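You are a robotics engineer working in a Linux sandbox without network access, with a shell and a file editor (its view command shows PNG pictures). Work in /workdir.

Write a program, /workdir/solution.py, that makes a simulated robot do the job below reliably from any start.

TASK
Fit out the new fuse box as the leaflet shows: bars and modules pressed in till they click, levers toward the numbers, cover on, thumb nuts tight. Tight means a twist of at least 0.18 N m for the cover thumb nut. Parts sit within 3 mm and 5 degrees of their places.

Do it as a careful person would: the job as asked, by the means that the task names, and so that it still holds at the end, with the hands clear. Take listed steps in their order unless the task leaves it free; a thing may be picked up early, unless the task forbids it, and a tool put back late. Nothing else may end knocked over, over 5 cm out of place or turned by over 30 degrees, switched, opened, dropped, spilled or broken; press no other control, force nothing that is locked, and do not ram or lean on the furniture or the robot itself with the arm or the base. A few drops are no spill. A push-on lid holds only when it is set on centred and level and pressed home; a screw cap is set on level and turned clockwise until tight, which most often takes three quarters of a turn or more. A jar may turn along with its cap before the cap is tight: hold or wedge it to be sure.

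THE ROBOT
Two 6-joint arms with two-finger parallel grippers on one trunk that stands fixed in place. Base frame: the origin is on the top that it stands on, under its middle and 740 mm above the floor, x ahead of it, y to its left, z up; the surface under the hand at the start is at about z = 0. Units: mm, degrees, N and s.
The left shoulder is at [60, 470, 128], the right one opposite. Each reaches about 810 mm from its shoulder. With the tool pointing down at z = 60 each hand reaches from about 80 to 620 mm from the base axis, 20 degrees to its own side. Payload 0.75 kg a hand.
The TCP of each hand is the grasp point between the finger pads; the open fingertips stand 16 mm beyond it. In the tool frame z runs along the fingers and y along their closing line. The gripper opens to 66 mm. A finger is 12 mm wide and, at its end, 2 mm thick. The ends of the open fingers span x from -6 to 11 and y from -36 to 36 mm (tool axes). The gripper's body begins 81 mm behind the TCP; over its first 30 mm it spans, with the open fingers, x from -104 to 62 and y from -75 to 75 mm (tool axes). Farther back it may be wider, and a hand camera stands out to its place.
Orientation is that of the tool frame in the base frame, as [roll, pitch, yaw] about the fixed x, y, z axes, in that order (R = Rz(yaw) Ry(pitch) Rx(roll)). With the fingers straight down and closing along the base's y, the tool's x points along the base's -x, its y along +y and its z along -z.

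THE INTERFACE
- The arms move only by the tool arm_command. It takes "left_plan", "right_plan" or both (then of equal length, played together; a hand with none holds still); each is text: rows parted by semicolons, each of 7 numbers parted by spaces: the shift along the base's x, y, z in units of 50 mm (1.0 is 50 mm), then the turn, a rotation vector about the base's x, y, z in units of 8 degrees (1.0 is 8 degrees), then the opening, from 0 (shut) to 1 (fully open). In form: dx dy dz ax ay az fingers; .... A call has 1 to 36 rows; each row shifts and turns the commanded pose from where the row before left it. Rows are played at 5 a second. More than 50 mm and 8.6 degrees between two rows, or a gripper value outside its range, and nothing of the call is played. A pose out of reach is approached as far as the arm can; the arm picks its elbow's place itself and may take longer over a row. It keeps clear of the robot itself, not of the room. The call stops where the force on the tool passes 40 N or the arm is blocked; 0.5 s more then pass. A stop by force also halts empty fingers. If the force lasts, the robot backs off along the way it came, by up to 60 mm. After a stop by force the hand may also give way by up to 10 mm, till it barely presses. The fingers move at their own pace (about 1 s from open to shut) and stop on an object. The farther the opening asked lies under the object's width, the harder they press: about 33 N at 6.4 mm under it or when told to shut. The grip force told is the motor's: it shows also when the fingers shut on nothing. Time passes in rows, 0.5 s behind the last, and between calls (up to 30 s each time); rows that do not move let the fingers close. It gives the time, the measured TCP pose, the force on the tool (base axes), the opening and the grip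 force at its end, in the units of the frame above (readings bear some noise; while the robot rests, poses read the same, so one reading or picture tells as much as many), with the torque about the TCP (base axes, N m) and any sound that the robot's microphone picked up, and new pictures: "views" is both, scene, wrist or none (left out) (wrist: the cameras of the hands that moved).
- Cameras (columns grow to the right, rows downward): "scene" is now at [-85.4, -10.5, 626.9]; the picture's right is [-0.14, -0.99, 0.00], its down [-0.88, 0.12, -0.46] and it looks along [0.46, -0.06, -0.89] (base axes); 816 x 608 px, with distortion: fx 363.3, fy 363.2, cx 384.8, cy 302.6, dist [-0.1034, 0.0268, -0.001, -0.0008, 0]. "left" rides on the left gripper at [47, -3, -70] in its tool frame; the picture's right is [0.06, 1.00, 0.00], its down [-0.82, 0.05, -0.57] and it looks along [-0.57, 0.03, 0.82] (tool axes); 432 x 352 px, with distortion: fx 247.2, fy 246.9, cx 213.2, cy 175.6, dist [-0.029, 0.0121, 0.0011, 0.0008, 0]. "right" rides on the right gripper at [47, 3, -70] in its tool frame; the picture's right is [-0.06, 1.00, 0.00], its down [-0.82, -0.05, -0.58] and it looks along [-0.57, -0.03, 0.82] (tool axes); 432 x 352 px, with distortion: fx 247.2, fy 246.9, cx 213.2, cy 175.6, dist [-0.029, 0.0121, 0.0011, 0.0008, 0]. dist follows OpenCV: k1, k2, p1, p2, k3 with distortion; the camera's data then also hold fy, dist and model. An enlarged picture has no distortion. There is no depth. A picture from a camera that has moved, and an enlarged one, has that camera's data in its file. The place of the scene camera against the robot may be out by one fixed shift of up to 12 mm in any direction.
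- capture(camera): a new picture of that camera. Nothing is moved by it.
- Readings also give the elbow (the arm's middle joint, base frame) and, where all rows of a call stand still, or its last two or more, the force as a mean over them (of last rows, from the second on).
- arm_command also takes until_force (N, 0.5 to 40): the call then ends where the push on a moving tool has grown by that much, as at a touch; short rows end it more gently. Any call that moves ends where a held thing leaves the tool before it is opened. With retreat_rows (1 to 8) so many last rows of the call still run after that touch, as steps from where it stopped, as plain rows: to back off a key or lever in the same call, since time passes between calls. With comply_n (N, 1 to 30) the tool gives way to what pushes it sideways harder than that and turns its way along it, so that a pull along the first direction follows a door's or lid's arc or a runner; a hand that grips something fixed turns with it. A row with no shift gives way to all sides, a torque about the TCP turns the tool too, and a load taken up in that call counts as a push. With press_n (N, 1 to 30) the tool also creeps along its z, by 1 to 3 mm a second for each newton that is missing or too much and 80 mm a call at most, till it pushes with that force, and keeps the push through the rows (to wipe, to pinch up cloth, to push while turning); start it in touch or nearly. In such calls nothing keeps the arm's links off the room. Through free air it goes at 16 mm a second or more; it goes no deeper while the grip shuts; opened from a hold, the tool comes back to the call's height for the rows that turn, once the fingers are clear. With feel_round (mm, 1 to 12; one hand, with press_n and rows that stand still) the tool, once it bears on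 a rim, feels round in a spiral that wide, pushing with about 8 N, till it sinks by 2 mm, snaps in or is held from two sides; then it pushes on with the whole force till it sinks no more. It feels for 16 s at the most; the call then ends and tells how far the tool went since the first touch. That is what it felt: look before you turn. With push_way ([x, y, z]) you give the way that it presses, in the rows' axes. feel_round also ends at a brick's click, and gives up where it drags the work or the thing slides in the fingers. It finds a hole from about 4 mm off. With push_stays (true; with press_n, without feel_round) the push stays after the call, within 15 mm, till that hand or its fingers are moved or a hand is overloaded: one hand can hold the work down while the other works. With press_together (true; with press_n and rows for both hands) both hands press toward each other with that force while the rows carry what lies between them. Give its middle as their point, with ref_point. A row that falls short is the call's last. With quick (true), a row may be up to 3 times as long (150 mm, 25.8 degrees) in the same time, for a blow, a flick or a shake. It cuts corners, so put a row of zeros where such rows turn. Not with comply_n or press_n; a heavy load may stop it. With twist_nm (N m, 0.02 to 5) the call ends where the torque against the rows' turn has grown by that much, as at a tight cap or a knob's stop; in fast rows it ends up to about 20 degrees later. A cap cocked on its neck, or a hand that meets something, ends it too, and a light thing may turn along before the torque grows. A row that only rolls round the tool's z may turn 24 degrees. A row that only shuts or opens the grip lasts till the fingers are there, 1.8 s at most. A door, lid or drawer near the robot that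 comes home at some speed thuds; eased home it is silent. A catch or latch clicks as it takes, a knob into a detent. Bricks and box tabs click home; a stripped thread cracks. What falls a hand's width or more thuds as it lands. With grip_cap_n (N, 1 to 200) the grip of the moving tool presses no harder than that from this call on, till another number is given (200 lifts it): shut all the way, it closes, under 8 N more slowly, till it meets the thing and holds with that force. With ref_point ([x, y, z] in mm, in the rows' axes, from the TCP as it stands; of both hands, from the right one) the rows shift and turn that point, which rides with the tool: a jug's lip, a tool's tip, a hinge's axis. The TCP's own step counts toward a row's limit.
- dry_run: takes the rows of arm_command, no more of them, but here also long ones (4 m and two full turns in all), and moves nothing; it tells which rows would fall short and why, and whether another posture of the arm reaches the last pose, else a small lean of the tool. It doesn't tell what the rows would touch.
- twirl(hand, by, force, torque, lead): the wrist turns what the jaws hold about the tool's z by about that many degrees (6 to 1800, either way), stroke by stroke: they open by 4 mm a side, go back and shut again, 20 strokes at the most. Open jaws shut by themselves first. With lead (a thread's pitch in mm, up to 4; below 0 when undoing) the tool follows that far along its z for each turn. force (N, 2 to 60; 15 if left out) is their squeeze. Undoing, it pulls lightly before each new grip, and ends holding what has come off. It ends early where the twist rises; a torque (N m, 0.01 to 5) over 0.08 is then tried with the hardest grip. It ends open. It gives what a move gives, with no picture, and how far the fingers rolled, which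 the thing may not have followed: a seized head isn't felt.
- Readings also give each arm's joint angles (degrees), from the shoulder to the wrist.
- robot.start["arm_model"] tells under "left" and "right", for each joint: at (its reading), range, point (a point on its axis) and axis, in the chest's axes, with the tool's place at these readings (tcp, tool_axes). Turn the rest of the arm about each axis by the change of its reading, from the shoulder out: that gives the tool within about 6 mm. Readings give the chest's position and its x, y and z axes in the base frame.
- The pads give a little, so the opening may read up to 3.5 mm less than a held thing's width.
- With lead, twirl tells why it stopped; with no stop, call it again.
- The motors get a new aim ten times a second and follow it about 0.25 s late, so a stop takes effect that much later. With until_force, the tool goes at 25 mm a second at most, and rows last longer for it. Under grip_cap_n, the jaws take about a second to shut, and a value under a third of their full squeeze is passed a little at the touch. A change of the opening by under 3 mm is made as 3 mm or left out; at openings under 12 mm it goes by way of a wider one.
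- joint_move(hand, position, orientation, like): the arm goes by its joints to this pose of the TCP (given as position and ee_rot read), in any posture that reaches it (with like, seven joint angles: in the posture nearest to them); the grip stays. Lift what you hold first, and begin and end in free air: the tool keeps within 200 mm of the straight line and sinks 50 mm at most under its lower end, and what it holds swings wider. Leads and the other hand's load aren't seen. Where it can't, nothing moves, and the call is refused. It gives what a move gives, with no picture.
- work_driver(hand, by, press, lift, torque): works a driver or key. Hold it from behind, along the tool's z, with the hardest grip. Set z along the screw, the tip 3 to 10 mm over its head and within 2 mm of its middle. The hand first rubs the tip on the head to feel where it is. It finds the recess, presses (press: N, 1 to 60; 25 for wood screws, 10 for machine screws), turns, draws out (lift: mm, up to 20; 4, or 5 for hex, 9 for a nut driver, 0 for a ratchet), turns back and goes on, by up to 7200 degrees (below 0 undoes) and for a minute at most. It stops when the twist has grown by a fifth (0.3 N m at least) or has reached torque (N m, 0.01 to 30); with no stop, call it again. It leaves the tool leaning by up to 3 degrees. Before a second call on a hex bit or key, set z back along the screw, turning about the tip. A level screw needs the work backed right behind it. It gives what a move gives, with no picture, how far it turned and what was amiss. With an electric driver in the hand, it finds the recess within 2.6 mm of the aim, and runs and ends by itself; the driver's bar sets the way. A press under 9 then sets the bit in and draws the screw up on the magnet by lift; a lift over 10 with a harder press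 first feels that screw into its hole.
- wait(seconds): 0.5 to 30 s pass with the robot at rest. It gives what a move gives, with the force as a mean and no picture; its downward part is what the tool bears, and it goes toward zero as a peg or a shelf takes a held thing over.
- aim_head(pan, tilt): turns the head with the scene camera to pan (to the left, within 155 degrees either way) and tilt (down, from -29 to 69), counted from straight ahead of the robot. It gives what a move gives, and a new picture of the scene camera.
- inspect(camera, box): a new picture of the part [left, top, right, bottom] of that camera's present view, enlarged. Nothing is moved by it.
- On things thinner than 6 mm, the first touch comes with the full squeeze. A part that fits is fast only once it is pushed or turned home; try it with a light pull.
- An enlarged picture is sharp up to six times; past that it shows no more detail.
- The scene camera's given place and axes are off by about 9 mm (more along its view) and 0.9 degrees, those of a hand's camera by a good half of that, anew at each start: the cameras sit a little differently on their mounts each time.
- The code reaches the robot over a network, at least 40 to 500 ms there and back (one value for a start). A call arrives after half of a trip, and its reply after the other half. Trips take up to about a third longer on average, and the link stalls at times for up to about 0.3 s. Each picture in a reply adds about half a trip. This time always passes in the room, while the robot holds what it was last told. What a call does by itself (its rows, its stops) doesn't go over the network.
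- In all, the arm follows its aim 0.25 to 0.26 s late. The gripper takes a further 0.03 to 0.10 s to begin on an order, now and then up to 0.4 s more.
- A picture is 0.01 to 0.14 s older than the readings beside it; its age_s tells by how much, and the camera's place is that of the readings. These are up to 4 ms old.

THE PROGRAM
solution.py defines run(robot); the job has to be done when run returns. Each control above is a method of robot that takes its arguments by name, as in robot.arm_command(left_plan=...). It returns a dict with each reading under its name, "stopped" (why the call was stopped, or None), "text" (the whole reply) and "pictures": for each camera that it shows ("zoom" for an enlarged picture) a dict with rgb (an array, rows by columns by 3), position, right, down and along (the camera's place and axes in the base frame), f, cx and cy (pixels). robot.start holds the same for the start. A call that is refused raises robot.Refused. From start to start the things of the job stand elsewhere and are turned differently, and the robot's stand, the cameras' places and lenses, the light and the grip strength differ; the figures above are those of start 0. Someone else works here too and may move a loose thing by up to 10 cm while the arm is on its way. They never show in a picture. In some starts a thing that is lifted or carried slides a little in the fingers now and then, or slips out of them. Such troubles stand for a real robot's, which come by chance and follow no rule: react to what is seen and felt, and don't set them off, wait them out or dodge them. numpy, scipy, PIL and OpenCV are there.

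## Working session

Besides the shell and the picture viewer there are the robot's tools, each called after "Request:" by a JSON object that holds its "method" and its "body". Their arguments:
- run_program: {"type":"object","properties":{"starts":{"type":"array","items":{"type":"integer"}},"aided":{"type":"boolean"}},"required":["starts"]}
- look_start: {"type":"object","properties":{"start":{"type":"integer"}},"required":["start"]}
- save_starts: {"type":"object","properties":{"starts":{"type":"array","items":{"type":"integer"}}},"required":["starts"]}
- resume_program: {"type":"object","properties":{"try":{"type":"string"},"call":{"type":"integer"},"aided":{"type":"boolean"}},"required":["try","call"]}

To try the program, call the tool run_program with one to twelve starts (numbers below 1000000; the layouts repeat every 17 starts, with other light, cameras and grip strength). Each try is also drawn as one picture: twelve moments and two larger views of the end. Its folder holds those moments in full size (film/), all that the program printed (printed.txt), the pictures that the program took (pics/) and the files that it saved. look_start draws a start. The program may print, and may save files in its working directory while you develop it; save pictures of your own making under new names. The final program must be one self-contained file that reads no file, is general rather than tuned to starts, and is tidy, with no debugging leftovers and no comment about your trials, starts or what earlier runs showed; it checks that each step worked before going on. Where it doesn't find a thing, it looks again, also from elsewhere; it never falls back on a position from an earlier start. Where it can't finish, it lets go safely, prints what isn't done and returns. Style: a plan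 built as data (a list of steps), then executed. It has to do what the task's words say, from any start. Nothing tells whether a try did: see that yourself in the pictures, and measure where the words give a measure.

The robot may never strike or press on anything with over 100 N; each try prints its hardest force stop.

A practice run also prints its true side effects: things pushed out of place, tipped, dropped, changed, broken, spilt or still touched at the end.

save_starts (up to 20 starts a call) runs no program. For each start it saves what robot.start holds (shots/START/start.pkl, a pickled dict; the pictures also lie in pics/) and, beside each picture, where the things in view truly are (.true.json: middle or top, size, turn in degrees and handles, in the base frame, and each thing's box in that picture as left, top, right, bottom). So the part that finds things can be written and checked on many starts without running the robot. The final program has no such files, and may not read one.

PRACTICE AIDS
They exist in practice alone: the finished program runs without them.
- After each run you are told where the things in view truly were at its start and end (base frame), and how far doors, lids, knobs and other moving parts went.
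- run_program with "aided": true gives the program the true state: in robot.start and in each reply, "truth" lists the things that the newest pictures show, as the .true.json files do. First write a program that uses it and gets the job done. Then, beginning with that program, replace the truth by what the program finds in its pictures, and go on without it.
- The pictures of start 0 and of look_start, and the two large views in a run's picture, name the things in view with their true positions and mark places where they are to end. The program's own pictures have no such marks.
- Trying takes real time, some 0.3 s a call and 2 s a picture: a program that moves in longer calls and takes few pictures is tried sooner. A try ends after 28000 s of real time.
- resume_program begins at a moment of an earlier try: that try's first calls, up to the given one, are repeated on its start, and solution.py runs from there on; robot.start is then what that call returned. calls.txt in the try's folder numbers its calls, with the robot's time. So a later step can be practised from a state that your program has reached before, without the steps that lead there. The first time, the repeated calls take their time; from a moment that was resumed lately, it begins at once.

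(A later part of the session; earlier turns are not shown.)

```bash
cd /workdir; cat src/g_table.py src/h_calibration.py
```

```text
# ---------------------------------------------------------------------------
# What lies where, as the head's camera sees it
# ---------------------------------------------------------------------------

PARKED = np.array([12.0, -35.0, 113.0, 0.0, 35.0, 0.0])
ROUGHLY_ON_TABLE, ON_TABLE = spreads(10, 10, 9, 1.1, 1.1, 3), spreads(6, 6, 2, 0.7, 0.7, 4)
LINKS = {0: Shape([block("dark", -32, 32, -52, 52, -60, 28)]),
         1: Shape([block("dark", -22, 22, -24, 24, 0, 300), block("dark", -35, 100, -62, 62, 250, 345)]),
         3: Shape([block("dark", -40, 40, -45, 45, 0, 330)]), 6: Shape(GRIPPER_BODY.pieces + finger_pieces(66, 4, True))}
POLE = Shape([rod("steel", 0, 0, 56, 0, 20), loft("steel", (-30, 30, -30, 30, 0), (-140, -80, -28, 28, 400))])
ARM_FOOT = Shape([rod("dark", 0, 0, 114, 0, 20), rod("dark", 0, 0, 70, 0, 80), block("dark", -220, 0, -75, 75, 0, 50)])


def park(arms, room=None):
    """Folds the arms up and back, out of the head's sight. Without a map they draw straight back first."""
    for arm in arms:
        start = arm.joints
        parked = np.r_[PARKED[0] * arm.side, PARKED[1:5], np.clip(start[5], -100, 100)]
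        if np.abs(start - parked)[:5].max() > 8:
            back = np.r_[start[0], -25, 95, 0, 75, start[5]]
            arm.follow(passage(arm, room, parked) if room else joint_steps(arm.shoulder, [start, back, parked]), 0)


class Table:
    """The poses of the base, the leaflets and the loose parts, and the heights of all else."""

    def __init__(self, robot, arms):
        self.robot, self.arms = robot, arms
        self.correction = np.eye(4)
        self.base, self.leaflets, self.loose, self.seated = None, [], {}, []
        self.clutter = np.zeros(MAP_SHAPE, np.float32)
        self.view, (self.pan, self.tilt) = None, robot.start["head pan, tilt"]
        self.pans = (self.pan, 42.0, -42.0)

    @property
    def box(self):
        """The base with the parts that are seated on it, as one shape."""
        return assembly(tuple(self.seated))

    def things(self, without=None):
        found = [(self.box, self.base)] * (self.base is not None)
        return found + [(step.kind.shape, T) for step, T in self.loose.items() if step is not without]

    def scenery(self):
        """The leaflets and the robot itself."""
        found = [(LEAFLET.shape, T) for T in self.leaflets] + [(POLE, np.eye(4))]
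        for arm in self.arms:
            frames = joint_frames(arm.shoulder, arm.joints)
            found += [(ARM_FOOT, shift(*arm.shoulder[:2]))] + [(shape, frames[index]) for index, shape in LINKS.items()]
        return found

    def room(self, without=None):
        things = self.things(without) + FIXTURES + [(LEAFLET_STEPS, T) for T in self.leaflets]
        return Room(np.maximum(self.clutter, relief(things)))

    def look(self, points=None):
        """The whole view of the head's camera, or an enlarged one round some points."""
        lens = self.robot.start["pictures"]["scene"]
        corner = np.array(lens["rgb"].shape[1::-1], float)
        low, high = np.zeros(2), corner
        if points is not None:
            flat = (self.view.project(points) - self.view.centre) / self.view.f
            radial = np.minimum(np.sum(flat ** 2, 1, keepdims=True), 2.0)
            pixels = flat * (1 + lens["dist"][0] * radial + lens["dist"][1] * radial ** 2) * lens["f"] + (lens["cx"], lens["cy"])
            extent = corner * np.clip(((np.ptp(pixels, axis=0) + 24) / corner).max(), 1 / 5, 1)
            low = np.clip((pixels.min(0) + pixels.max(0) - extent) / 2, 0, corner - extent)
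            high = low + extent
        picture = self.robot.inspect(camera="scene", box=[int(value) for value in (*low, *high)])["pictures"]["zoom"]
        return View(picture, camera_pose(picture) @ self.correction)

    def find(self, kind, hint=None, effort=1):
        """The fit of a thing on the table that is not yet accounted for, or None. A hint is tried before searching."""
        taken = self.things() + self.scenery()
        occupied, views = relief(taken[:len(self.things()) + len(self.leaflets)]) > 0, []

        def tried(T):
            middle = apply(T, kind.shape.middle)
            if occupied[tuple(cells_of(middle))]:
                return NO_FIT
            if not any(size(middle - seen) < 20 for seen, _ in views):
                views.append((middle, self.look(apply(T, kind.shape.vertices))))
            view = min(views, key=lambda entry: size(entry[0] - middle))[1]
            return judged(view, kind, T, taken, *((ROUGHLY_ON_TABLE, 4) if kind.shape.span > 320 else (ON_TABLE, 1)))

        def rank(fit):
            """Between poses that look the same, the hint's holds, or else the more usual way of lying."""
            if hint is not None and size(difference(fit.T, hint)[3:]) < 30:
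                return fit.quality + 0.06
            return fit.quality - 0.04 * (min(fit.T[2, 0], fit.T[2, 2]) < -0.5 or (kind is NUT and fit.T[2, 2] < 0.5))

        fit = NO_FIT if hint is None else tried(hint)
        if fit.quality < GOOD_MATCH:
            fit = max([fit, *map(tried, search(self.view, kind, taken, effort))], key=rank)
        if fit.quality > 0:
            fit = max([fit, *map(tried, kind.lookalikes(fit.T))], key=rank)
        note("find", kind.colour, round(fit.quality, 2), effort)
        return fit if fit.quality > (GOOD_MATCH if effort == 1 else FAIR_MATCH) else None

    def find_stray(self, step):
        """The best fit of a part that may lie in any way, on or against other things."""
        kind, known, scenery = step.kind, self.things(step), self.scenery()
        spots, fits = [], [NO_FIT]
        for T in [*Novelty(self.view, known, scenery, self.clutter).search(kind, 1)[0], self.base @ pose(-kind.shape.middle)]:
            if all(size((apply(T, kind.shape.middle) - spot)[:2]) > 70 for spot in spots):
                spots.append(apply(T, kind.shape.middle))
        for spot in spots:
            view = self.look(spot + np.outer(SIDES, (1, 1.35, 0)) * max(110, 0.65 * kind.shape.span))
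            fits.append(fallen(Novelty(view, known, scenery, self.clutter), kind, known + scenery))
        fit = max(fits, key=lambda fit: fit.quality)
        note("stray", step.name, fit.quality, len(spots), apply(fit.T, kind.shape.middle), fit.T[2, :3], view=fit.view, draw=[(kind.shape, fit.T)])
        return fit

    def find_at_seat(self, step):
        seat = raised(self.base @ step.seat, step.fastening.resting / 2)
        view = self.look(apply(seat, step.kind.shape.vertices))
        fit = judged(view, step.kind, seat, self.things(step) + self.scenery(), spreads(1.5, 1.5, 3, 1.5, 1.5, 1), 2)
        note("seat?", step.name, fit.quality, difference(inverse(self.base) @ fit.T, step.seat), view=view, draw=[(step.kind.shape, fit.T)])
        return fit

    def find_parts(self, steps, strays=False):
        """Looks for the parts of these steps: the easiest first, since each one found explains some of the picture."""
        hints, scores = {step: self.loose.pop(step, None) for step in steps}, {}
        hints = {step: T if T is not None and step.kind.lies_flat(T) else None for step, T in hints.items()}
        steps = sorted(steps, key=lambda step: (step.kind is not COVER, step.kind.colour in ("white", "dark"),
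                                                step.kind is NUT, hints[step] is None))
        for effort in (1, 2, 3):
            for step in steps:
                fit = None if step in self.loose else self.find(step.kind, hints[step], effort)
                if fit:
                    self.loose[step], scores[step] = step.kind.levelled(fit.T), fit.quality
        for step in steps if strays else ():
            hint, middle = hints[step], step.kind.shape.middle
            unmoved = step in scores and hint is not None and size(apply(self.loose[step], middle) - apply(hint, middle)) < 6
            in_view = hint is None or self.view.shows(self.view.project(hint[:3, 3]), 25)
            if in_view and scores.get(step, 0) < (GOOD_MATCH if unmoved else SURE_MATCH):
                fit = self.find_stray(step)
                if fit.quality > max(FAIR_MATCH, 1.15 * scores.get(step, 0)):
                    self.loose[step] = fit.T

    def follow_base(self):
        """Finds the base anew if it is no longer where it was."""
        tallest = max([step.kind for step in self.seated] or [BASE], key=lambda kind: kind.shape.high[2])
        kind, before, self.base = replace(BASE, shape=self.box, colour=tallest.colour), self.base, None
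        fit = self.find(kind, hint=before, effort=2)
        self.base = before if fit is None or size(difference(fit.T, before)) < 3 else BASE.levelled(fit.T)
        note("follow", fit is not None, difference(self.base, before))

    def face(self, pan):
        """Turns the head, unless it looks that way, and takes a new picture."""
        if abs(pan - self.pan) > 1:
            self.robot.aim_head(pan=pan, tilt=self.tilt)
        self.pan = pan
        self.view = self.look()

    def find_leaflets(self):
        """Adds the leaflets in view that stand within reach."""
        for _ in range(3):
            taken = self.things() + self.scenery()
            found = [T for T in search(self.view, LEAFLET, taken, 2)
                     if T[0, 3] < TABLE_HIGH[0] and all(abs(T[1, 3] - other[1, 3]) > 410 for other in self.leaflets)]
            if not found or resemblance(self.view, LEAFLET.shape, found[0][None], np.float32(~self.view.silhouette(taken)), 1.5) < 0.24:
                break
            prior = spreads(8, 8, 1, 0.3, 0.3, 2)
            fits = [sight(self.view, LEAFLET.shape, T, prior, taken) for T in found[:3] if size(T[:3, 3] - found[0][:3, 3]) < 40]
            self.leaflets.append(LEAFLET.levelled(max(fits, key=lambda fit: fit.quality).T))

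    def map_clutter(self, views):
        """Whatever else hides the table may reach as high over each cell as it does in the pictures."""
        points = np.dstack([MAP_LOW + CELL * np.moveaxis(np.indices(MAP_SHAPE), 0, -1), np.zeros(MAP_SHAPE)])
        self.clutter, seen, levels = np.zeros(MAP_SHAPE, np.float32), points[..., 0] < 0, np.arange(0, 270, 5)
        for view in views:
            wooden = (view.likeness(0) > 0.3) & (view.tone[..., 0] - view.tone[..., 2] > 0.19)
            other = np.uint8((view.ground == 0) & ~wooden & ~view.silhouette(self.things() + self.scenery(), 5))
            other = cv2.morphologyEx(cv2.morphologyEx(other, cv2.MORPH_OPEN, np.ones((2, 2))), cv2.MORPH_CLOSE, np.ones((7, 7)))
            other = np.float32(cv2.dilate(other, np.ones((3, 3))))
            fresh = view.shows(view.project(points), 12) & ~seen
            cells = np.argwhere(fresh & (sample(other, view.project(points)) > 0.5))
            for part in np.array_split(cells, 1 + len(cells) // 10000) if len(cells) else ():
                columns = view.project(points[tuple(part.T)][:, None] + np.outer(levels, (0, 0, 1)))
                covered = (sample(other, columns) > 0.5) | ~view.shows(columns, 0)
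                self.clutter[tuple(part.T)] = 8 + 5 * np.cumprod(covered, 1).sum(1)
            seen |= fresh
        self.clutter[~seen] = 100


FAIR_MATCH, GOOD_MATCH, SURE_MATCH = 0.3, 0.36, 0.52


def judged(view, kind, T, others, prior, tries):
    """Fits a thing near T. The quality here is that of its edges and its colours, and less where little of it shows."""
    others = [(shape, P) for shape, P in others if in_line(view, shape, P, kind.shape, T)]
    fit = sight(view, kind.shape, T, prior, others, tries)
    points = apply(fit.T, kind.shape.cloud[::1 + len(kind.shape.cloud) // 150])
    shown = min(1.0, view.shows(view.project(points)).mean() / 0.85) ** 2 * min(1.0, np.mean(~view.hidden(points, others)) / 0.4)
    return replace(fit, quality=fit.quality * shown * np.sqrt(max(colour_match(view, kind.shape, fit.T, others), 0.0)))


def anyhow(kind, T, shift_error, turn_error):
    """The prior for a part that may be shifted and turned in any way. A nut's turn about its axis does not show."""
    return spreads(*[shift_error] * 3, turn_error, turn_error, 0.2 if kind is NUT else turn_error, axes=T)


def fallen(novelty, kind, others):
    """The best fit among the poses at which a part explains much of what is new in a view."""
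    view, (poses, scores), fits = novelty.view, novelty.search(kind, 2), [NO_FIT]
    for T in poses[scores > max(8 * kind.shape.span, 0.6 * scores.max())]:
        for along in (0, -8, 8):
            start = pose(along * view.T[:3, 2]) @ T
            if novelty.gap(kind.shape, start[None])[0] > -8:
                fits.append(judged(view, kind, start, others, anyhow(kind, T, 3.5, 7), 2))
    shares = novelty.score(kind.shape, np.array([fit.T for fit in fits]), 2.0) / max(scores.max(), 1.0)
    best = np.argmax([fit.quality * np.clip(share, 0, 1) ** 0.5 for fit, share in zip(fits, shares)])
    note("fallen", scores, shares[best], fits[best].quality)
    return fits[best]


def in_line(view, shape, T, other, P):
    """Whether two things could overlap in a view."""
    a, b = view.project(apply(T, shape.vertices)), view.project(apply(P, other.vertices))
    return bool(np.all(a.min(0) < b.max(0) + 10) and np.all(b.min(0) < a.max(0) + 10))


@lru_cache(maxsize=None)
def assembly(steps):
    return Shape(BASE.shape.pieces + [(apply(step.seat, vertices), colour)
                                      for step in steps for vertices, colour in step.kind.shape.pieces], 2.5)


# ---------------------------------------------------------------------------
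# Calibration: the errors of the joints' readings and of the cameras' places, from views of the base and the fingers
# ---------------------------------------------------------------------------

HEAD_ERRORS = (9, 9, 12, 0.9, 0.9, 0.9)
ARM_ERRORS = (0.8, 0.8, 0.8, 2.5, 2.0, 4.0, 4, 4, 4, 0.6, 0.6, 0.6, 1.5, 1.5, 1.5)


class Sighting:
    """The pose of a thing in a camera's frame. `stated` is the head camera's stated pose, or the joints' readings."""

    def __init__(self, fit, arm=None, stated=None):
        self.arm, self.stated, self.T = arm, stated, inverse(fit.view.T) @ fit.T
        axes = np.kron(np.eye(2), fit.view.T[:3, :3])
        spread = np.linalg.inv(axes.T @ fit.information @ axes + spreads(50, 50, 50, 10, 10, 10))
        spread += swayed(np.zeros(3), self.T, evenly(0.4, 0.15)) + np.diag([0.04] * 3 + [0.02] * 3)
        self.weights = np.linalg.inv(np.linalg.cholesky(spread))


class Calibration:
    def __init__(self, table, base_fit):
        self.table, self.base = table, BASE.levelled(base_fit.T)
        self.sightings = [Sighting(base_fit, stated=base_fit.view.T @ inverse(table.correction))]
        self.errors = np.r_[50, 50, 10, HEAD_ERRORS, ARM_ERRORS, ARM_ERRORS]
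        self.values = np.zeros(len(self.errors))

    def adopt(self, values):
        self.table.base, self.table.correction = self.base @ shift(*values[:2]) @ turn(2, values[2]), from_vector(values[3:9])
        for arm, own in zip(self.table.arms, values[9:].reshape(2, -1)):
            arm.offsets, arm.mount, arm.shoulder = own[:6], moved(arm.read_mount, own[6:12]), SHOULDERS[arm.hand] + own[12:]

    def misfits(self, values):
        self.adopt(values)
        misfits = []
        for seen in self.sightings:
            if seen.arm is None:
                expected = inverse(seen.stated @ self.table.correction) @ self.table.base
            elif seen.stated is None:
                expected = inverse(seen.arm.mount)
            else:
                expected = inverse(tool_pose(seen.arm.shoulder, seen.stated + seen.arm.offsets) @ seen.arm.mount) @ self.table.base
            misfit = seen.weights @ difference(expected, seen.T)
            misfits.append(misfit / (1 + misfit @ misfit / 30) ** 0.35)
        return np.concatenate([values / self.errors, *misfits])

    def solve(self):
        self.values = least_squares(self.misfits, self.values, x_scale=self.errors, max_nfev=15, ftol=1e-3).x
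        self.adopt(self.values)

    def viewpoints(self, arm, room, count):
        """Postures from which the hand's camera sees the base, as unlike each other as can be."""
        distance = RANDOM.uniform(220, 560, 4000)
        bearing, slant, roll = RANDOM.uniform((0, 0, 0), (360, 52, 360), (len(distance), 3)).T
        aside = turn(0, RANDOM.uniform(-18, 0, len(distance))) @ turn(1, RANDOM.uniform(-8, 8, len(distance)))
        cameras = raised(self.table.base, 30) @ turn(2, bearing) @ turn(1, slant) @ shift(z=distance) @ DOWN @ turn(2, roll) @ aside
        tools = cameras @ inverse(arm.mount)
        q = joints_for(arm.shoulder, tools)
        good = np.flatnonzero((joint_margin(q) > 10) & (tools[:, 2, 2] < -0.4) & (wrist_reach(q) > 150))
        good = good[np.minimum(np.min(room.for_hand(tools[good], 66), 0), room.for_forearm(arm.shoulder, q[good])) > 40]
        good = good[np.argsort(distance[good])[:max(60, len(good) // 3)]]
        chosen, scaled = [0], q[good] / (25, 25, 25, 25, 20, 70)
        while len(chosen) < min(count, len(good)):
            chosen.append(size(scaled[:, None] - scaled[chosen]).min(1).argmax())
        return sorted(q[good[chosen]], key=lambda joints: joints[5]) if len(good) else []

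    def measure(self, arm, room):
        seen = 0
        for posture, opening in zip(self.viewpoints(arm, room, 8), itertools.cycle((66, 40, 20))):
            arm.opening = opening
            arm.follow(passage(arm, room, posture), 3)
            view, read = arm.look()
            tool, width = view.T @ inverse(arm.mount), round(arm.width * 2) / 2
            doubt = swayed(view.eye, self.table.base, evenly(8, 3.5) if seen < 2 else evenly(3, 1.2)) + np.diag([9, 9, 9, 1, 1, 1])
            base = sight(view, BASE.shape, self.table.base, np.linalg.inv(doubt), [(fingers(width), tool)], 4 if seen < 2 else 2)
            tips = sight(view, Shape(finger_pieces(width), 0.7), tool, np.linalg.inv(swayed(view.eye, tool, evenly(4, 0.6))))
            note("calibration", round(base.quality, 2), round(tips.quality, 2), difference(base.T, self.table.base), view=view,
                 draw=[(BASE.shape, base.T), (Shape(finger_pieces(width), 0.7), tips.T)])
            if tips.quality > 0.4:
                self.sightings.append(Sighting(tips, arm))
            if base.quality > 0.3:
                self.sightings.append(Sighting(base, arm, read))
                seen += 1
            self.solve()
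        if seen < 3:
            raise Trouble(f"the {arm.hand} hand's camera does not find the base")
```

```bash
cd /workdir; sed -n 1,250p src/i_job.py
```

```text
# ---------------------------------------------------------------------------
# The job
# ---------------------------------------------------------------------------

@dataclass
class Load:
    """A part in a hand, its pose in the tool's frame, and its shape as the hand's camera sees it."""
    step: Step
    grip: Grip
    in_hand: np.ndarray
    shape: Shape

    def held(self, back=0.0, **changes):
        """The grip as it has turned out, or with the hand that much farther back."""
        return replace(self.grip, T=inverse(self.in_hand) @ shift(z=-back), **changes)

    @property
    def askew(self):
        """Whether it has slid too far in the fingers to be pressed home."""
        slide = inverse(self.in_hand) @ inverse(self.grip.T)
        tips = apply(self.grip.T, FINGER_END)
        return size(apply(slide, tips) - tips) > 5.5 or size(difference(slide, np.eye(4))[3:]) > 10


class Job:
    def __init__(self, robot):
        self.robot, self.arms = robot, [Arm(robot, hand) for hand in SHOULDERS]
        self.table = Table(robot, self.arms)
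        self.failed_grips, self.caught, self.seen_base = [], [], None
        self.mishaps = (Trouble, robot.Refused, ValueError, IndexError)  # the last two come from degenerate fits

    # Getting to know the table

    def prepare(self):
        for _ in range(3):
            try:
                self.withdraw()
                return self.calibrate()
            except self.mishaps as mishap:
                reason = mishap
                note("TROUBLE", str(mishap))
        raise Trouble(f"the table is not made out: {reason}")

    def calibrate(self):
        table = self.table
        table.base, table.loose = None, {}
        park(self.arms)
        calibration = Calibration(table, self.find_base())
        calibration.solve()
        self.survey()
        room = table.room()
        for arm in self.arms:
            calibration.measure(arm, room)
            park([arm], room)
        note("calibrated", calibration.values, table.base[:3, 3])
        self.survey()

    def find_base(self):
        for effort, pan in itertools.product((2, 4), self.table.pans):
            self.table.face(pan)
            fit = self.table.find(BASE, effort=effort)
            if fit:
                return fit
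        raise Trouble("the base is not found")

    def survey(self):
        table, views = self.table, []
        table.leaflets = []
        for pan in table.pans:
            table.face(pan)
            table.find_leaflets()
            table.find_parts([step for step in PLAN if step not in table.seated and (not views or step not in table.loose)])
            views.append(table.view)
            note("survey", pan, len(table.leaflets), view=table.view, draw=table.things() + [(LEAFLET.shape, T) for T in table.leaflets])
        table.map_clutter(views)
        table.face(table.pans[0])

    def look_again(self, step, caught, afresh):
        """Has the head find the base and the loose parts anew. Afresh, it forgets where this part and the clutter were."""
        table, held = self.table, [arm.load.step for arm in self.arms if arm.load]
        park(self.arms, table.room())
        table.face(table.pans[0])
        before, views = table.loose.pop(step, None), []
        table.follow_base()
        wanted = [other for other in PLAN if other not in table.seated + held]
        there = NO_FIT if held else table.find_at_seat(step)
        if caught or there.quality > GOOD_MATCH:
            table.loose[step] = there.T if there.quality > GOOD_MATCH else table.base @ step.seat
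            wanted.remove(step)
        elif before is not None and not afresh:
            table.loose[step] = before
        for pan in table.pans:
            if wanted or afresh:
                table.face(pan)
                table.find_parts(wanted, strays=True)
                wanted = [other for other in wanted if other not in table.loose]
                views.append(table.view)
                note("again", pan, [step.name for step in wanted], view=table.view, draw=table.things())
        if afresh and not wanted and not held:
            table.map_clutter(views)

    # Moving parts

    def hover(self, arm, tools, room):
        """Goes to the first of these poses that the arm can reach."""
        park([other for other in self.arms if other is not arm], room)
        postures = joints_for(arm.shoulder, tools)
        margins = joint_margin(postures)
        if margins.max() < -2:
            raise Trouble("the place is out of reach")
        arm.follow(passage(arm, room, postures[np.argmax(margins >= min(2, margins.max()))]), 2)

    def rise(self, arm, height):
        tool = arm.tool
        heights = np.arange(height, 0, -5.0)
        heights = heights[joint_margin(joints_for(arm.shoulder, raised(tool, heights))) > -1]
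        if len(heights):
            arm.glide(raised(tool, heights[0]), rest=0)

    def sight_loose(self, arm, step, T, doubt):
        """The pose of a loose part near T, as the hand's camera sees it."""
        view, _ = arm.look()
        kind, tool = step.kind, view.T @ inverse(arm.mount)
        others = [(shape, P) for shape, P in self.table.things(step) if in_line(view, shape, P, kind.shape, T)]
        others.append((fingers(round(arm.width)), tool))
        if kind.lies_flat(T):
            level, upright_nut = moved(T, 0.6 * difference(kind.levelled(T), T)), kind is NUT and abs(T[2, 2]) > 0.5
            near, far = (sight(view, kind.shape, level, spreads(d, d, 0.8, 0.35, 0.35, 0.2 if upright_nut else 0.7 * d), others, tries)
                         for d, tries in ((doubt, 1), (9, 2)))
        else:
            near, far = (sight(view, kind.shape, T, anyhow(kind, T, 0.7 * d, d), others, 2) for d in (doubt, 9))
        fit = far if far.quality > 1.12 * near.quality else near
        colours = colour_match(view, kind.shape, fit.T, others)
        note("loose", step.name, near.quality, far.quality, colours, difference(fit.T, T), view=view, draw=[(kind.shape, fit.T), others[-1]])
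        if fit.quality * np.sqrt(max(colours, 0.25)) < 0.24:
            raise Trouble("it is not where it was seen")
        return fit.T

    def sight_load(self, arm, view, others=(), play=1.0):
        """Sees how the part sits in the hand. It is taken to have slid only where that fits the picture much better."""
        load, tool = arm.load, view.T @ inverse(arm.mount)
        if not arm.holds:
            raise Trouble("it is not between the fingers")
        T, others = tool @ load.in_hand, [(fingers(round(arm.width)), tool), *others]
        kept, slid = (np.linalg.inv(swayed(apply(tool, FINGER_END), T, spreads(*errors, axes=tool)))
                      for errors in (play * np.array([0.6, 0.5, 0.6, 0.4, 0.7, 0.4]), (3.5, 0.6, 3.5, 0.8, 7, 0.8)))
        near = fit_edges(view, load.shape, T, kept, others, (round(3 * play), 2, 2))
        far = sight(view, load.shape, T, slid, others, 2 if near.quality > 0.45 else 5)
        fit = far if far.quality > max(1.2 * near.quality, 0.38) else near
        note("load", near.quality, far.quality, arm.width, difference(inverse(tool) @ fit.T, load.in_hand), view=view, draw=[(load.shape, fit.T), others[0]])
        before, after = (snugness(view, load.shape, P, others) for P in (T, fit.T))
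        if size(difference(fit.T, T)) > 0.7 and after > 1.1 * before:
            T, load.in_hand = fit.T, inverse(tool) @ fit.T
        return T

    def pick(self, step, arm, grip):
        """Closes the fingers on a loose part, unless it turns out to lie otherwise than the grip was chosen for."""
        table, kind, shape = self.table, step.kind, step.kind.shape
        planned, arm.opening = table.loose[step], grip.opening
        tools = grip.before(planned, np.array([40.0, 34] if grip.spare else [90.0, 75, 60, 45, 35]))
        in_view = np.r_[arm.would_see(tools[:-1], apply(planned, shape.middle)), True]
        self.failed_grips.append(grip)
        self.hover(arm, tools[in_view], table.room())
        T = self.sight_loose(arm, step, planned, 5)
        table.loose[step] = kind.levelled(T) if kind.lies_flat(T) else T
        if size(difference(T, planned)) > 8:
            self.failed_grips.pop()
            return False
        for distance, doubt in ((28, 2), (10, 1.5), (0, 1.5)):
            arm.reach(grip.before(T, distance), 2.5 if distance > 10 else 1.3)
            note("at", distance, difference(arm.tool, grip.before(T, distance)), arm.reply[arm.hand + "_force"])
            if grip.beside and not distance:
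                arm.glide(T @ shift(z=-1.2) @ grip.T, step=2, rest=2)
            T = self.sight_loose(arm, step, T, doubt)
        off = difference(inverse(arm.tool) @ T, inverse(grip.T))
        note("grip", off)
        if size(off[:3]) > 4.5:
            raise Trouble("the fingers are not at it")
        arm.set_opening(0)
        arm.load, arm.caught = Load(step, grip, moved(inverse(grip.T), off * (1, 0, 1, 0, 1, 0)), shape), False
        del table.loose[step]
        view, _ = arm.look()
        T = self.sight_load(arm, view, [(table.box, table.base)], 1.7 if kind.lies_flat(T) else 3)
        arm.load.shape = as_seen(view, shape, T, [(fingers(round(arm.width)), T @ inverse(arm.load.in_hand))])
        self.failed_grips.pop()
        return True

    def let_go(self, arm, height):
        """Opens the fingers and draws them off the part."""
        grip = arm.load.grip
        arm.set_opening(min(grip.opening, WIDEST_RELEASE))
        arm.load = None
        arm.glide(arm.tool @ shift(z=-35) if grip.spare else raised(arm.tool, 25), step=12, rest=0)
        self.rise(arm, height - 25)

    def set_down(self, arm, T):
        load, table = arm.load, self.table
        self.hover(arm, raised(T @ inverse(load.in_hand), np.array([70.0, 55, 40])), table.room())
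        self.sight_load(arm, arm.look()[0])
        tool = T @ inverse(load.in_hand)
        tool = raised(tool, max(0.0, 1.0 - apply(tool, finger_cloud(round(arm.width)))[:, 2].min()))
        arm.reach(raised(tool, 10), 2.5)
        arm.glide(raised(tool, -3), step=4, touching=True)
        note("down", difference(arm.tool, tool), arm.reply[arm.hand + "_force"])
        arm.bear(apply(arm.tool, FINGER_END), 1.0, (0.5, 1))
        table.loose[load.step] = T
        self.let_go(arm, 35)
        table.loose[load.step] = load.step.kind.levelled(self.sight_loose(arm, load.step, T, 3))
        self.rise(arm, 45)

    def shove(self, step):
        """Pushes a part that no grip can get at toward more room."""
        table, planned = self.table, self.table.loose[step]
        arm, start, way = best_shove(self.arms, step.kind, planned, table.room(), table.room(step))
        arm.opening = 50
        self.hover(arm, raised(start, np.array([45.0])), table.room())
        start = shift(*difference(self.sight_loose(arm, step, planned, 5), planned)[:2]) @ start
        arm.set_opening(0)
        arm.reach(raised(start, 10), 2.5)
        arm.glide(start, pose((SHOVE + SHOVE_GAP) * way) @ start, step=6, touching=True, until_force=20)
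        note("shoved", arm.hand, way, start[:3, 3], start[:3, 2], arm.reply["stopped"])
        arm.glide(pose((0, 0, 12) - 6 * way) @ arm.tool, rest=0)
        table.loose[step] = pose(SHOVE * way) @ planned

    def fetch(self, step):
        """Brings the part, by way of other places if need be, into a hand that can seat it.

        Gives the arm, the seat on the base, and whether the part sits in its guides already."""
        table = self.table
        for _ in range(9):
            held, start, seat = any(arm.load for arm in self.arms), table.loose.get(step), table.base @ step.seat
            if not held and start is None:
                raise Trouble("it is not found")
            guided = not held and step.within_guides(inverse(table.base) @ start)
            if guided:
                leg = seating_leg(self.arms, step, seat, table.room(step))
                table.loose[step] = raised(leg.to, start[2, 3] - seat[2, 3])
            else:
                leg = route(self.arms, step, start, seat, table.room(step), self.failed_grips)
            if leg is None:
                if not held:
                    self.shove(step)
                raise Trouble("no grip brings it toward its seat")
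            note("leg", step.name, leg.arm.hand, held or (leg.grip.spare and ("spare", leg.grip.width)) or step.kind.grips.index(leg.grip), leg.cost, leg.final, guided, leg.to[:3, 3], leg.to[2, :3])
            if not held and not self.pick(step, leg.arm, leg.grip):
                continue
            if not held and not guided:
                self.rise(leg.arm, 85)
```

```bash
cd /workdir; sed -n 251,469p src/i_job.py
```

```text
                self.sight_load(leg.arm, leg.arm.look()[0])
            if leg.final:
                return leg.arm, inverse(table.base) @ leg.to, guided
            self.set_down(leg.arm, leg.to)
        raise Trouble("it does not get nearer to its seat")

    # Seating parts

    def sight_base(self, arm, view, doubt, others):
        """The base's pose as the hand's camera sees it. It stands on the table, so its height and tilt are well known."""
        table, tool = self.table, view.T @ inverse(arm.mount)
        others = [(fingers(round(arm.width)), tool), *others]
        expected = moved(self.seen_base, 0.4 * difference(BASE.levelled(self.seen_base), self.seen_base))
        prior = spreads(doubt, doubt, 0.9, 0.25, 0.25, doubt / 3)
        fit = fit_edges(view, table.box, expected, prior, others, (4, 2, 2))
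        if doubt > 2 or fit.quality < 0.35:
            fit = max(fit, sight(view, table.box, expected, spreads(5, 5, 1.2, 0.3, 0.3, 2), others, 2), key=lambda fit: fit.quality)
        note("base", fit.quality, difference(fit.T, self.seen_base), view=view, draw=[(table.box, fit.T), *others])
        if fit.quality < 0.25:
            raise Trouble("the base is not where it was seen")
        self.seen_base = fit.T

    def offset(self, arm, seat, doubt=1.2):
        """How far the held part is off its seat, in the base's axes."""
        view, _ = arm.look()
        part = self.sight_load(arm, view, [(self.table.box, self.seen_base)])
        self.sight_base(arm, view, doubt, [(arm.load.shape, part)])
        return difference(inverse(self.seen_base) @ part, seat)

    def over_seat(self, arm, seat, x, z):
        """The tool's pose that holds the part that far from its seat."""
        return self.seen_base @ shift(x, 0, z) @ seat @ inverse(arm.load.in_hand)

    def line_up(self, arm, seat, x, z, within):
        for _ in range(4):
            if arm.load.askew:
                raise Trouble("it has slid in the fingers")
            arm.glide(self.over_seat(arm, seat, x, z), rest=2, step=15)
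            off = self.offset(arm, seat) - (x, 0, z, 0, 0, 0)
            note("line", x, z, off)
            if size(off[:2]) < within and abs(off[2]) < 4 and size(off[3:]) < 1.5:
                break

    def approach(self, arm, seat):
        """Brings the held part over its seat, or beside it where it has a neighbour."""
        table, way = self.table, arm.load.step.fastening
        self.hover(arm, self.over_seat(arm, seat, way.beside, way.over + np.array([12.0, 6, 0])), table.room())
        off = self.offset(arm, seat, 3)
        note("hover", off)
        if size(off[:2] - (way.beside, 0)) > 2.5 or size(off[3:]) > 1.5:
            self.line_up(arm, seat, way.beside, way.over, 2.5)
        self.line_up(arm, seat, way.beside * 0.7, way.stages[0], 3.0)

    def lower(self, arm, seat):
        """Lets the part down into its guides; tells whether it has found them."""
        way = arm.load.step.fastening
        self.line_up(arm, seat, way.beside * 0.15, way.stages[1], 1.6)
        arm.glide(*(self.over_seat(arm, seat, -0.04 * way.beside, z) for z in (way.stages[1] - 3, way.resting - 2)),
                  step=4, rest=2, touching=True, until_force=16)
        off = self.offset(arm, seat)
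        note("lowered", off, arm.reply[arm.hand + "_force"], arm.caught, bool(arm.reply["stopped"]))
        return arm.caught or (off[2] < way.guided + 3 * (np.abs(off[:2]).max() < 1.0) and size(off[:2]) < 3.5)

    def click_in(self, arm, seat):
        """Presses the part harder and harder till it clicks; tells whether it is home."""
        height = np.inf
        for force in (10, 14, 18, 22, 27, 32, 36):
            arm.press(apply(self.seen_base, seat[:3, 3]), force)
            off = self.offset(arm, seat)
            note("pressed", force, arm.caught, off, arm.reply[arm.hand + "_force"])
            if arm.caught and (off[2] < 1.2 or height - 0.3 < off[2] < 4.5):
                return True
            if not arm.caught and (size(off[3:]) > 5 or (force > 20 and off[2] > arm.load.step.fastening.guided)):
                return False
            height = off[2]
        return off[2] < 1.2

    def lay_on(self, arm, seat):
        """Bears lightly on the cover; tells whether it lies flat on its posts."""
        arm.press(apply(arm.tool, FINGER_END), 5)
        off = self.offset(arm, seat)
        note("laid", off)
        return off[2] < 2.0 and size(off[3:5]) < 1.5

    def stroke(self, arm, seat):
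        """The angles through which the arm has room to turn a nut with one grip: half of a full stroke at least."""
        load, full = arm.load, arm.load.step.fastening.stroke
        angles = np.arange(6.0, full + 1, 6.0)
        costs = grip_costs(arm, load.held(), self.seen_base @ seat @ turn(2, -angles), self.table.room(), 0, True)
        return angles[np.logical_and.accumulate(np.isfinite(costs) | (angles <= full / 2))]

    def screw_on(self, arm, seat):
        """Turns the nut stroke by stroke till it is down and has withstood the twist in two grips running."""
        load, angles, stops = arm.load, self.stroke(arm, seat), 0
        arm.caught = True
        for _ in range(3):
            if arm.reply[arm.hand + "_force"][2] < 6:  # the thread only takes a nut that bears on it
                arm.bear(apply(self.seen_base, seat[:3, 3]), 8, (0.5, 1))
                note("bear", arm.reply[arm.hand + "_force"], difference(inverse(self.seen_base) @ arm.tool @ load.in_hand, seat))
        for _ in range(int(4400 / angles[-1])):
            off = difference(inverse(self.seen_base) @ arm.tool @ load.in_hand, seat)
            nut, press = self.seen_base @ shift(*off[:3]) @ seat, 2.0 if off[2] > load.step.fastening.resting - 1 else 0.5
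            way = raised(nut, -PITCH * angles / 360 - press) @ turn(2, -angles) @ inverse(load.in_hand)
            reply = arm.follow(joints_for(arm.shoulder, way), 2, touching=True, twist_nm=TWIST)
            stops = stops + 1 if "torque" in (reply["stopped"] or "") and arm.holds else 0
            turned = size(difference(arm.tool @ load.in_hand, nut)[3:])
            note("stroke", _, off[2], turned, reply["stopped"], reply[arm.hand + "_force"], reply[arm.hand + "_moment"], arm.width)
            if stops >= 2 and off[2] < 1.8:
                return True
            arm.set_opening(load.grip.opening)
            if turned > angles[0]:
                back = raised(nut, 1.0) @ turn(2, angles[0] - angles[angles < turned][::-1]) @ inverse(load.in_hand)
                arm.follow(joints_for(arm.shoulder, back), 2)
            self.close_on(arm, seat, nut)
        raise Trouble("it does not get tight")

    def close_on(self, arm, seat, T):
        """Takes hold of a part that sits at its seat."""
        load = arm.load
        for _ in range(2):
            T = self.sight_seated(arm, load.step, seat, T)
            arm.reach(T @ load.grip.T, 1.3)
        load.in_hand = inverse(arm.tool) @ T
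        arm.set_opening(0)

    def sight_seated(self, arm, step, seat, T):
        """The pose of a part that was let go at or just over its seat."""
        view, _ = arm.look()
        tool, before = view.T @ inverse(arm.mount), self.seen_base
        self.sight_base(arm, view, 1.2, [(step.kind.shape, T)])
        T = self.seen_base @ shift(z=difference(inverse(before) @ T, seat)[2]) @ seat
        others = [(self.table.box, self.seen_base), (fingers(round(arm.width)), tool)]
        fit = sight(view, step.kind.shape, T, spreads(1, 1, 1.5, 0.5, 1.5, 0.5, axes=self.seen_base), others)
        colours = colour_match(view, step.kind.shape, fit.T, others)
        note("on seat", step.name, fit.quality, colours, difference(inverse(self.seen_base) @ fit.T, seat), view=view, draw=[(step.kind.shape, fit.T)])
        if fit.quality * np.sqrt(max(colours, 0.25)) < 0.24 or not step.within_guides(inverse(self.seen_base) @ fit.T):
            raise Trouble("it is not at its seat")
        return fit.T

    def install(self, step):
        table, way, aside = self.table, step.fastening, 0.0
        arm, seat, guided = self.fetch(step)
        self.seen_base = table.base
        if guided:
            arm.caught = step in self.caught
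            self.offset(arm, seat, 3)
        else:
            self.approach(arm, seat)
            arm.caught = False
            guided = self.lower(arm, seat)
        for _ in range(5):
            if guided and getattr(self, way.action)(arm, seat):
                return self.leave(arm, seat)
            if arm.caught:
                break
            aside -= way.dodge * np.clip(difference(inverse(self.seen_base) @ arm.tool @ arm.load.in_hand, seat)[4], -1, 1)
            arm.glide(raised(arm.tool, way.stages[1] - way.resting), step=8)
            guided = self.lower(arm, shift(aside) @ seat)
        raise Trouble("it does not go home")

    def leave(self, arm, seat):
        """Lets go of a fastened part and sees that it stays home."""
        table, step = self.table, arm.load.step
        self.caught += [step] * arm.caught
        self.let_go(arm, 45)
        off = difference(inverse(self.seen_base) @ self.sight_seated(arm, step, seat, self.seen_base @ seat), seat)
        if off[2] > 3.6:
            raise Trouble("it stands proud of its seat")
        table.base = BASE.levelled(moved(table.base, 0.5 * difference(self.seen_base, table.base)))
        table.seated.append(step)
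        self.rise(arm, 30)

    def withdraw(self):
        """Draws the hands up. A part that has caught is let go of, never pulled at; tells whether there was one."""
        caught = [arm.load.step for arm in self.arms if arm.load and arm.caught and arm.holds]
        self.caught += caught
        for arm in self.arms:
            if arm.load and (arm.caught or not arm.holds):
                arm.set_opening(min(arm.load.grip.opening, WIDEST_RELEASE))
                arm.load = None
            if arm.tool[2, 3] < 170:
                self.rise(arm, 180 - arm.tool[2, 3])
        return bool(caught)

    def carry_out(self, step):
        self.failed_grips = []
        for attempt in range(8):
            try:
                if attempt:
                    self.look_again(step, self.withdraw(), attempt % 3 == 0)
                return self.install(step)
            except self.mishaps as mishap:
                reason = mishap
                note("TROUBLE", step.name, repr(mishap))
        raise Trouble(f"the {step.name} is not fitted: {reason}")

    def finish(self):
        """Sets down what is still held and draws the hands clear."""
        self.withdraw()
        for arm in self.arms:
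            if arm.load:
                room, grip = self.table.room(), arm.load.held(DROP)
                places, cramped = resting_places(arm.load.step.kind, room, 1200)
                self.set_down(arm, places[np.argmin(grip_costs(arm, grip, places, room, 70) + cramped)])
        park(self.arms, self.table.room())


def run(robot):
    job = Job(robot)
    try:
        job.prepare()
        for step in PLAN:
            job.carry_out(step)
    except Trouble as trouble:
        print(f"Stopped: {trouble}. Not done: {', '.join(step.name for step in PLAN if step not in job.table.seated)}.")
    try:
        job.finish()
    except job.mishaps as mishap:
        print(f"The hands are not parked: {mishap}.")
```

```bash
cd /workdir; cp -r src old/src_038; cat ed.py; for f in src/*.py; do awk -v f=$f 'length>120 && !/note\(/ {print substr(f,5,1)":"NR": "$0}' $f; done
```

```text
def sub(f,a,b):
    f='/workdir/src/'+{'a':'a_geometry','b':'b_shapes','c':'c_parts','d':'d_vision','e':'e_arm','f':'f_planning','g':'g_table','h':'h_calibration','i':'i_job'}[f]+'.py'
    s=open(f).read();assert s.count(a)==1,(f,a,s.count(a));open(f,'w').write(s.replace(a,b))
def between(f,a,b,new):
    """replaces from the start of a up to (not including) b"""
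    f='/workdir/src/'+{'a':'a_geometry','b':'b_shapes','c':'c_parts','d':'d_vision','e':'e_arm','f':'f_planning','g':'g_table','h':'h_calibration','i':'i_job'}[f]+'.py'
    s=open(f).read();assert s.count(a)==1,(f,a,s.count(a));i=s.index(a);j=len(s) if b is None else s.index(b,i+1);open(f,'w').write(s[:i]+new+s[j:])
b:90:                 points.append([a + (i * (b - a) + j * (c - a)) / count for i in range(count + 1) for j in range(count + 1 - i)])
b:139:             areas = np.prod(np.ptp(flat, axis=0)) / len(rays) * np.bincount(colours[hit])[colours[faces]] / np.bincount(colours[faces])[colours[faces]]
b:147:             sides.append((eye + rays[faces] * depth[faces, None], colours[faces], areas, points[edges], ways[edges], length,
c:18:     pieces += [block("copper", x - 0.5, x + 0.5, 24, 34.8, FLOOR, BLADE_TOP) for x in (np.arange(10) - 4.5) * SLOT_PITCH]
c:23:                    rod("white", side * 104, 60, 6, FLOOR, POST_TOP), rod("white", side * STUD_X, STUD_Y, 7, FLOOR, POST_TOP),
c:44:             block("brass", -31, 31, -4, 4, 18, 22.8), *(rod("grey", x, 0, 2.8, 22.8, 23.5, 9) for x in np.arange(-3, 4) * 8.5)]
c:103:     return [Grip(pose(end) @ way @ DOWN @ turn(2, flip) @ pose(-FINGER_END), width, opening, **notes) for flip in (0, 180)]
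c:140:             for grip in grips((0, 0, 4.0 + abs(lean) / 12), turn(2, yaw) @ turn(1, lean), 26, 40, seat_cost=np.inf if lean else 0)]
c:161: BAR_PINCHES = [pinch for x in (-25, -12, 0, 12, 25) for pinch in (((x, 0, 10), ACROSS_Y, 14), ((x, 0, 11.5), ACROSS_Z, 23))]
c:187:             swept = np.vstack([finger_cloud(width + 3), *(finger_cloud(opening) - (0, 0, back) for back in (0, 4, 12, 24))])
c:207:         level = turn(2, np.degrees(np.arctan2(between[1, 0] - between[0, 1], between[0, 0] + between[1, 1]))) @ self.rest_of(T)
c:220:     return Kind(Shape(module_pieces(slots, nose, lever), 1.5), nose, sides, (0, 0, 0), module_grips(slots), module_pinches(slots))
d:183:         profile = sum(sample(self.view.tone, np.clip(line + side * self.along[:, None], 0, corner)) for side in (-1.5, 0, 1.5))
d:250:         moves = np.vstack([best, np.repeat(best, 20, 0) + RANDOM.standard_normal((320, 16)) / 8 @ (best - best.mean(0))])
d:267:             twin.edges = tuple(values[weight > 0.35] for values in (points, outline.ways, shape.edges[2][outline.index]))
d:303:         fit = fit_edges(view, shape, hunt(view, shape, best.T, prior * (1, 3)[attempt % 2], others), prior, others, (4, 2, 2), T)
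d:324:     x, y = np.moveaxis(unit(view.project(points + shape.sketch.edge_ways[side] @ poses[:, :3, :3].swapaxes(1, 2)) - pixels), -1, 0)
d:380:     for step, survivors in np.repeat([(0.06, 60), (0.05, 40), (0.035, 28), (0.025, 18), (0.015, 12), (0.01, 4)], repeats, 0):
d:398:     poses = turn(2, RANDOM.uniform(-kind.swing, kind.swing, count)) @ kind.rests[RANDOM.integers(len(kind.rests), size=count)]
d:409: EDGE_WIDTH, EDGE_PAR = 8.0, 0.3  # an edge counts like a strip of colour that wide, by how much stronger it shows than that
d:417:             values = cv2.resize(np.float32(values).reshape(*grid.shape[:2], -1), (view.width, view.height), interpolation=how)
d:422:         which, colours, shade, depth = map(np.concatenate, zip(*(view.render(part, things + scenery) for part in np.array_split(pixels, 8))))
d:426:         self.explained = np.max([view.ground] + [view.likeness(colour) * full(colours == colour, 5) for colour in np.unique(colours)], 0)
d:454:             return np.clip((sample(self.depth, view.project(points)) - (points - view.eye) @ view.T[:3, 2]) / 8 + 2, 0, 1)
d:459:         gains = sum(sample(self.gain(colour, blur), pixels) * (sketch.face_colours[side] == colour) for colour in np.unique(shape.colours))
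d:472:         pixels = np.column_stack(np.divmod(RANDOM.choice(len(chances), count, p=chances / chances.sum()), view.width)[::-1])
d:474:         poses = moved(poses, RANDOM.standard_normal((count, 6)) * (0, 0, 0, 1, 1, 0) * RANDOM.choice((2, 6, 15, 35), (count, 1)))
e:74:         self.caught |= any(line.startswith("heard") and ("snap" in line or "click" in line) for line in reply["text"].splitlines())
e:86:         return self.still(len(poses) - 1) + np.c_[difference(poses[1:], poses[:-1]) / (50, 50, 50, 8, 8, 8), np.zeros(len(poses) - 1)]
e:133:         torques = np.array([T[:3, axis] @ np.cross(point - T[:3, 3], (0, 0, -1)) / 1000 for T, axis in zip(frames, JOINT_AXES)])
e:135:         if not self.play(self.rows([self.aim(q, self.lead + share * (lead - self.lead)) for share in shares]))["stopped"]:
e:153:         """A view from the hand's camera, and the joint angles read with it. Later readings are made to agree with it."""
f:74:     ways = [[start, tucked(start, a), tucked(end, b), end] for a, b in sorted(itertools.product(shares, shares), key=sum)]
f:77:         between = tucked(start + RANDOM.uniform(0, 1, 6) * (end - start), 1) + RANDOM.normal(0, 1, 6) * (10, 15, 15, 10, 10, 40)
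f:141:     poses = pose(places) @ turn(2, RANDOM.uniform(0, 360, len(places))) @ kind.rests[sides] @ turn(2, RANDOM.choice(kind.symmetries, len(places)))
f:151:     at_seats = np.array([grip_costs(arm, grip, seats, room, step.fastening.over, True) + grip.seat_cost for arm, grip, _ in holds])
f:152:     strokes = np.maximum.accumulate([np.roll(at_seats, k, 1) for k in range(1 + step.fastening.stroke * len(seats) // 360)])
f:170:     return best_leg(step, seat, seat, room, [(arm, grip, 0.0) for arm, grip in itertools.product(arms, step.kind.grips)], 0)
f:200:     free = np.min([room_without.round(pose(share * SHOVE * ways) @ raised(T, 4), kind.shape.cloud)[0] for share in (0.5, 1)], 0)
f:203:     behind = np.r_[middle[:2], points[:, 2].min() + 5] + ways * (((points - middle) @ ways.T).min(0)[:, None] - SHOVE_GAP)
f:204:     chosen, (bearing, lean, roll) = RANDOM.integers(len(ways), size=6000), RANDOM.uniform(0, (360, 40, 360), (6000, 3)).T
f:208:                       + np.where(arm.would_see(raised(tips @ shut.T, 45), middle), way_costs[chosen], np.inf) for arm in arms])
g:11:          3: Shape([block("dark", -40, 40, -45, 45, 0, 330)]), 6: Shape(GRIPPER_BODY.pieces + finger_pieces(66, 4, True))}
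g:66:             pixels = flat * (1 + lens["dist"][0] * radial + lens["dist"][1] * radial ** 2) * lens["f"] + (lens["cx"], lens["cy"])
g:105:         for T in [*Novelty(self.view, known, scenery, self.clutter).search(kind, 1)[0], self.base @ pose(-kind.shape.middle)]:
g:135:             unmoved = step in scores and hint is not None and size(apply(self.loose[step], middle) - apply(hint, middle)) < 6
g:163:             if not found or resemblance(self.view, LEAFLET.shape, found[0][None], np.float32(~self.view.silhouette(taken)), 1.5) < 0.24:
g:166:             fits = [sight(self.view, LEAFLET.shape, T, prior, taken) for T in found[:3] if size(T[:3, 3] - found[0][:3, 3]) < 40]
g:176:             other = cv2.morphologyEx(cv2.morphologyEx(other, cv2.MORPH_OPEN, np.ones((2, 2))), cv2.MORPH_CLOSE, np.ones((7, 7)))
g:196:     shown = min(1.0, view.shows(view.project(points)).mean() / 0.85) ** 2 * min(1.0, np.mean(~view.hidden(points, others)) / 0.4)
h:30:         self.table.base, self.table.correction = self.base @ shift(*values[:2]) @ turn(2, values[2]), from_vector(values[3:9])
h:32:             arm.offsets, arm.mount, arm.shoulder = own[:6], moved(arm.read_mount, own[6:12]), SHOULDERS[arm.hand] + own[12:]
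h:43:                 expected = inverse(tool_pose(seen.arm.shoulder, seen.stated + seen.arm.offsets) @ seen.arm.mount) @ self.table.base
h:57:         cameras = raised(self.table.base, 30) @ turn(2, bearing) @ turn(1, slant) @ shift(z=distance) @ DOWN @ turn(2, roll) @ aside
h:75:             doubt = swayed(view.eye, self.table.base, evenly(8, 3.5) if seen < 2 else evenly(3, 1.2)) + np.diag([9, 9, 9, 1, 1, 1])
h:76:             base = sight(view, BASE.shape, self.table.base, np.linalg.inv(doubt), [(fingers(width), tool)], 4 if seen < 2 else 2)
h:77:             tips = sight(view, Shape(finger_pieces(width), 0.7), tool, np.linalg.inv(swayed(view.eye, tool, evenly(4, 0.6))))
i:74:             table.find_parts([step for step in PLAN if step not in table.seated and (not views or step not in table.loose)])
i:81:         """Has the head find the base and the loose parts anew. Afresh, it forgets where this part and the clutter were."""
i:130:             near, far = (sight(view, kind.shape, level, spreads(d, d, 0.8, 0.35, 0.35, 0.2 if upright_nut else 0.7 * d), others, tries)
i:260:         """The base's pose as the hand's camera sees it. It stands on the table, so its height and tilt are well known."""
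i:267:             fit = max(fit, sight(view, table.box, expected, spreads(5, 5, 1.2, 0.3, 0.3, 2), others, 2), key=lambda fit: fit.quality)
i:352:             nut, press = self.seen_base @ shift(*off[:3]) @ seat, 2.0 if off[2] > load.step.fastening.resting - 1 else 0.5
i:406:             aside -= way.dodge * np.clip(difference(inverse(self.seen_base) @ arm.tool @ arm.load.in_hand, seat)[4], -1, 1)
```

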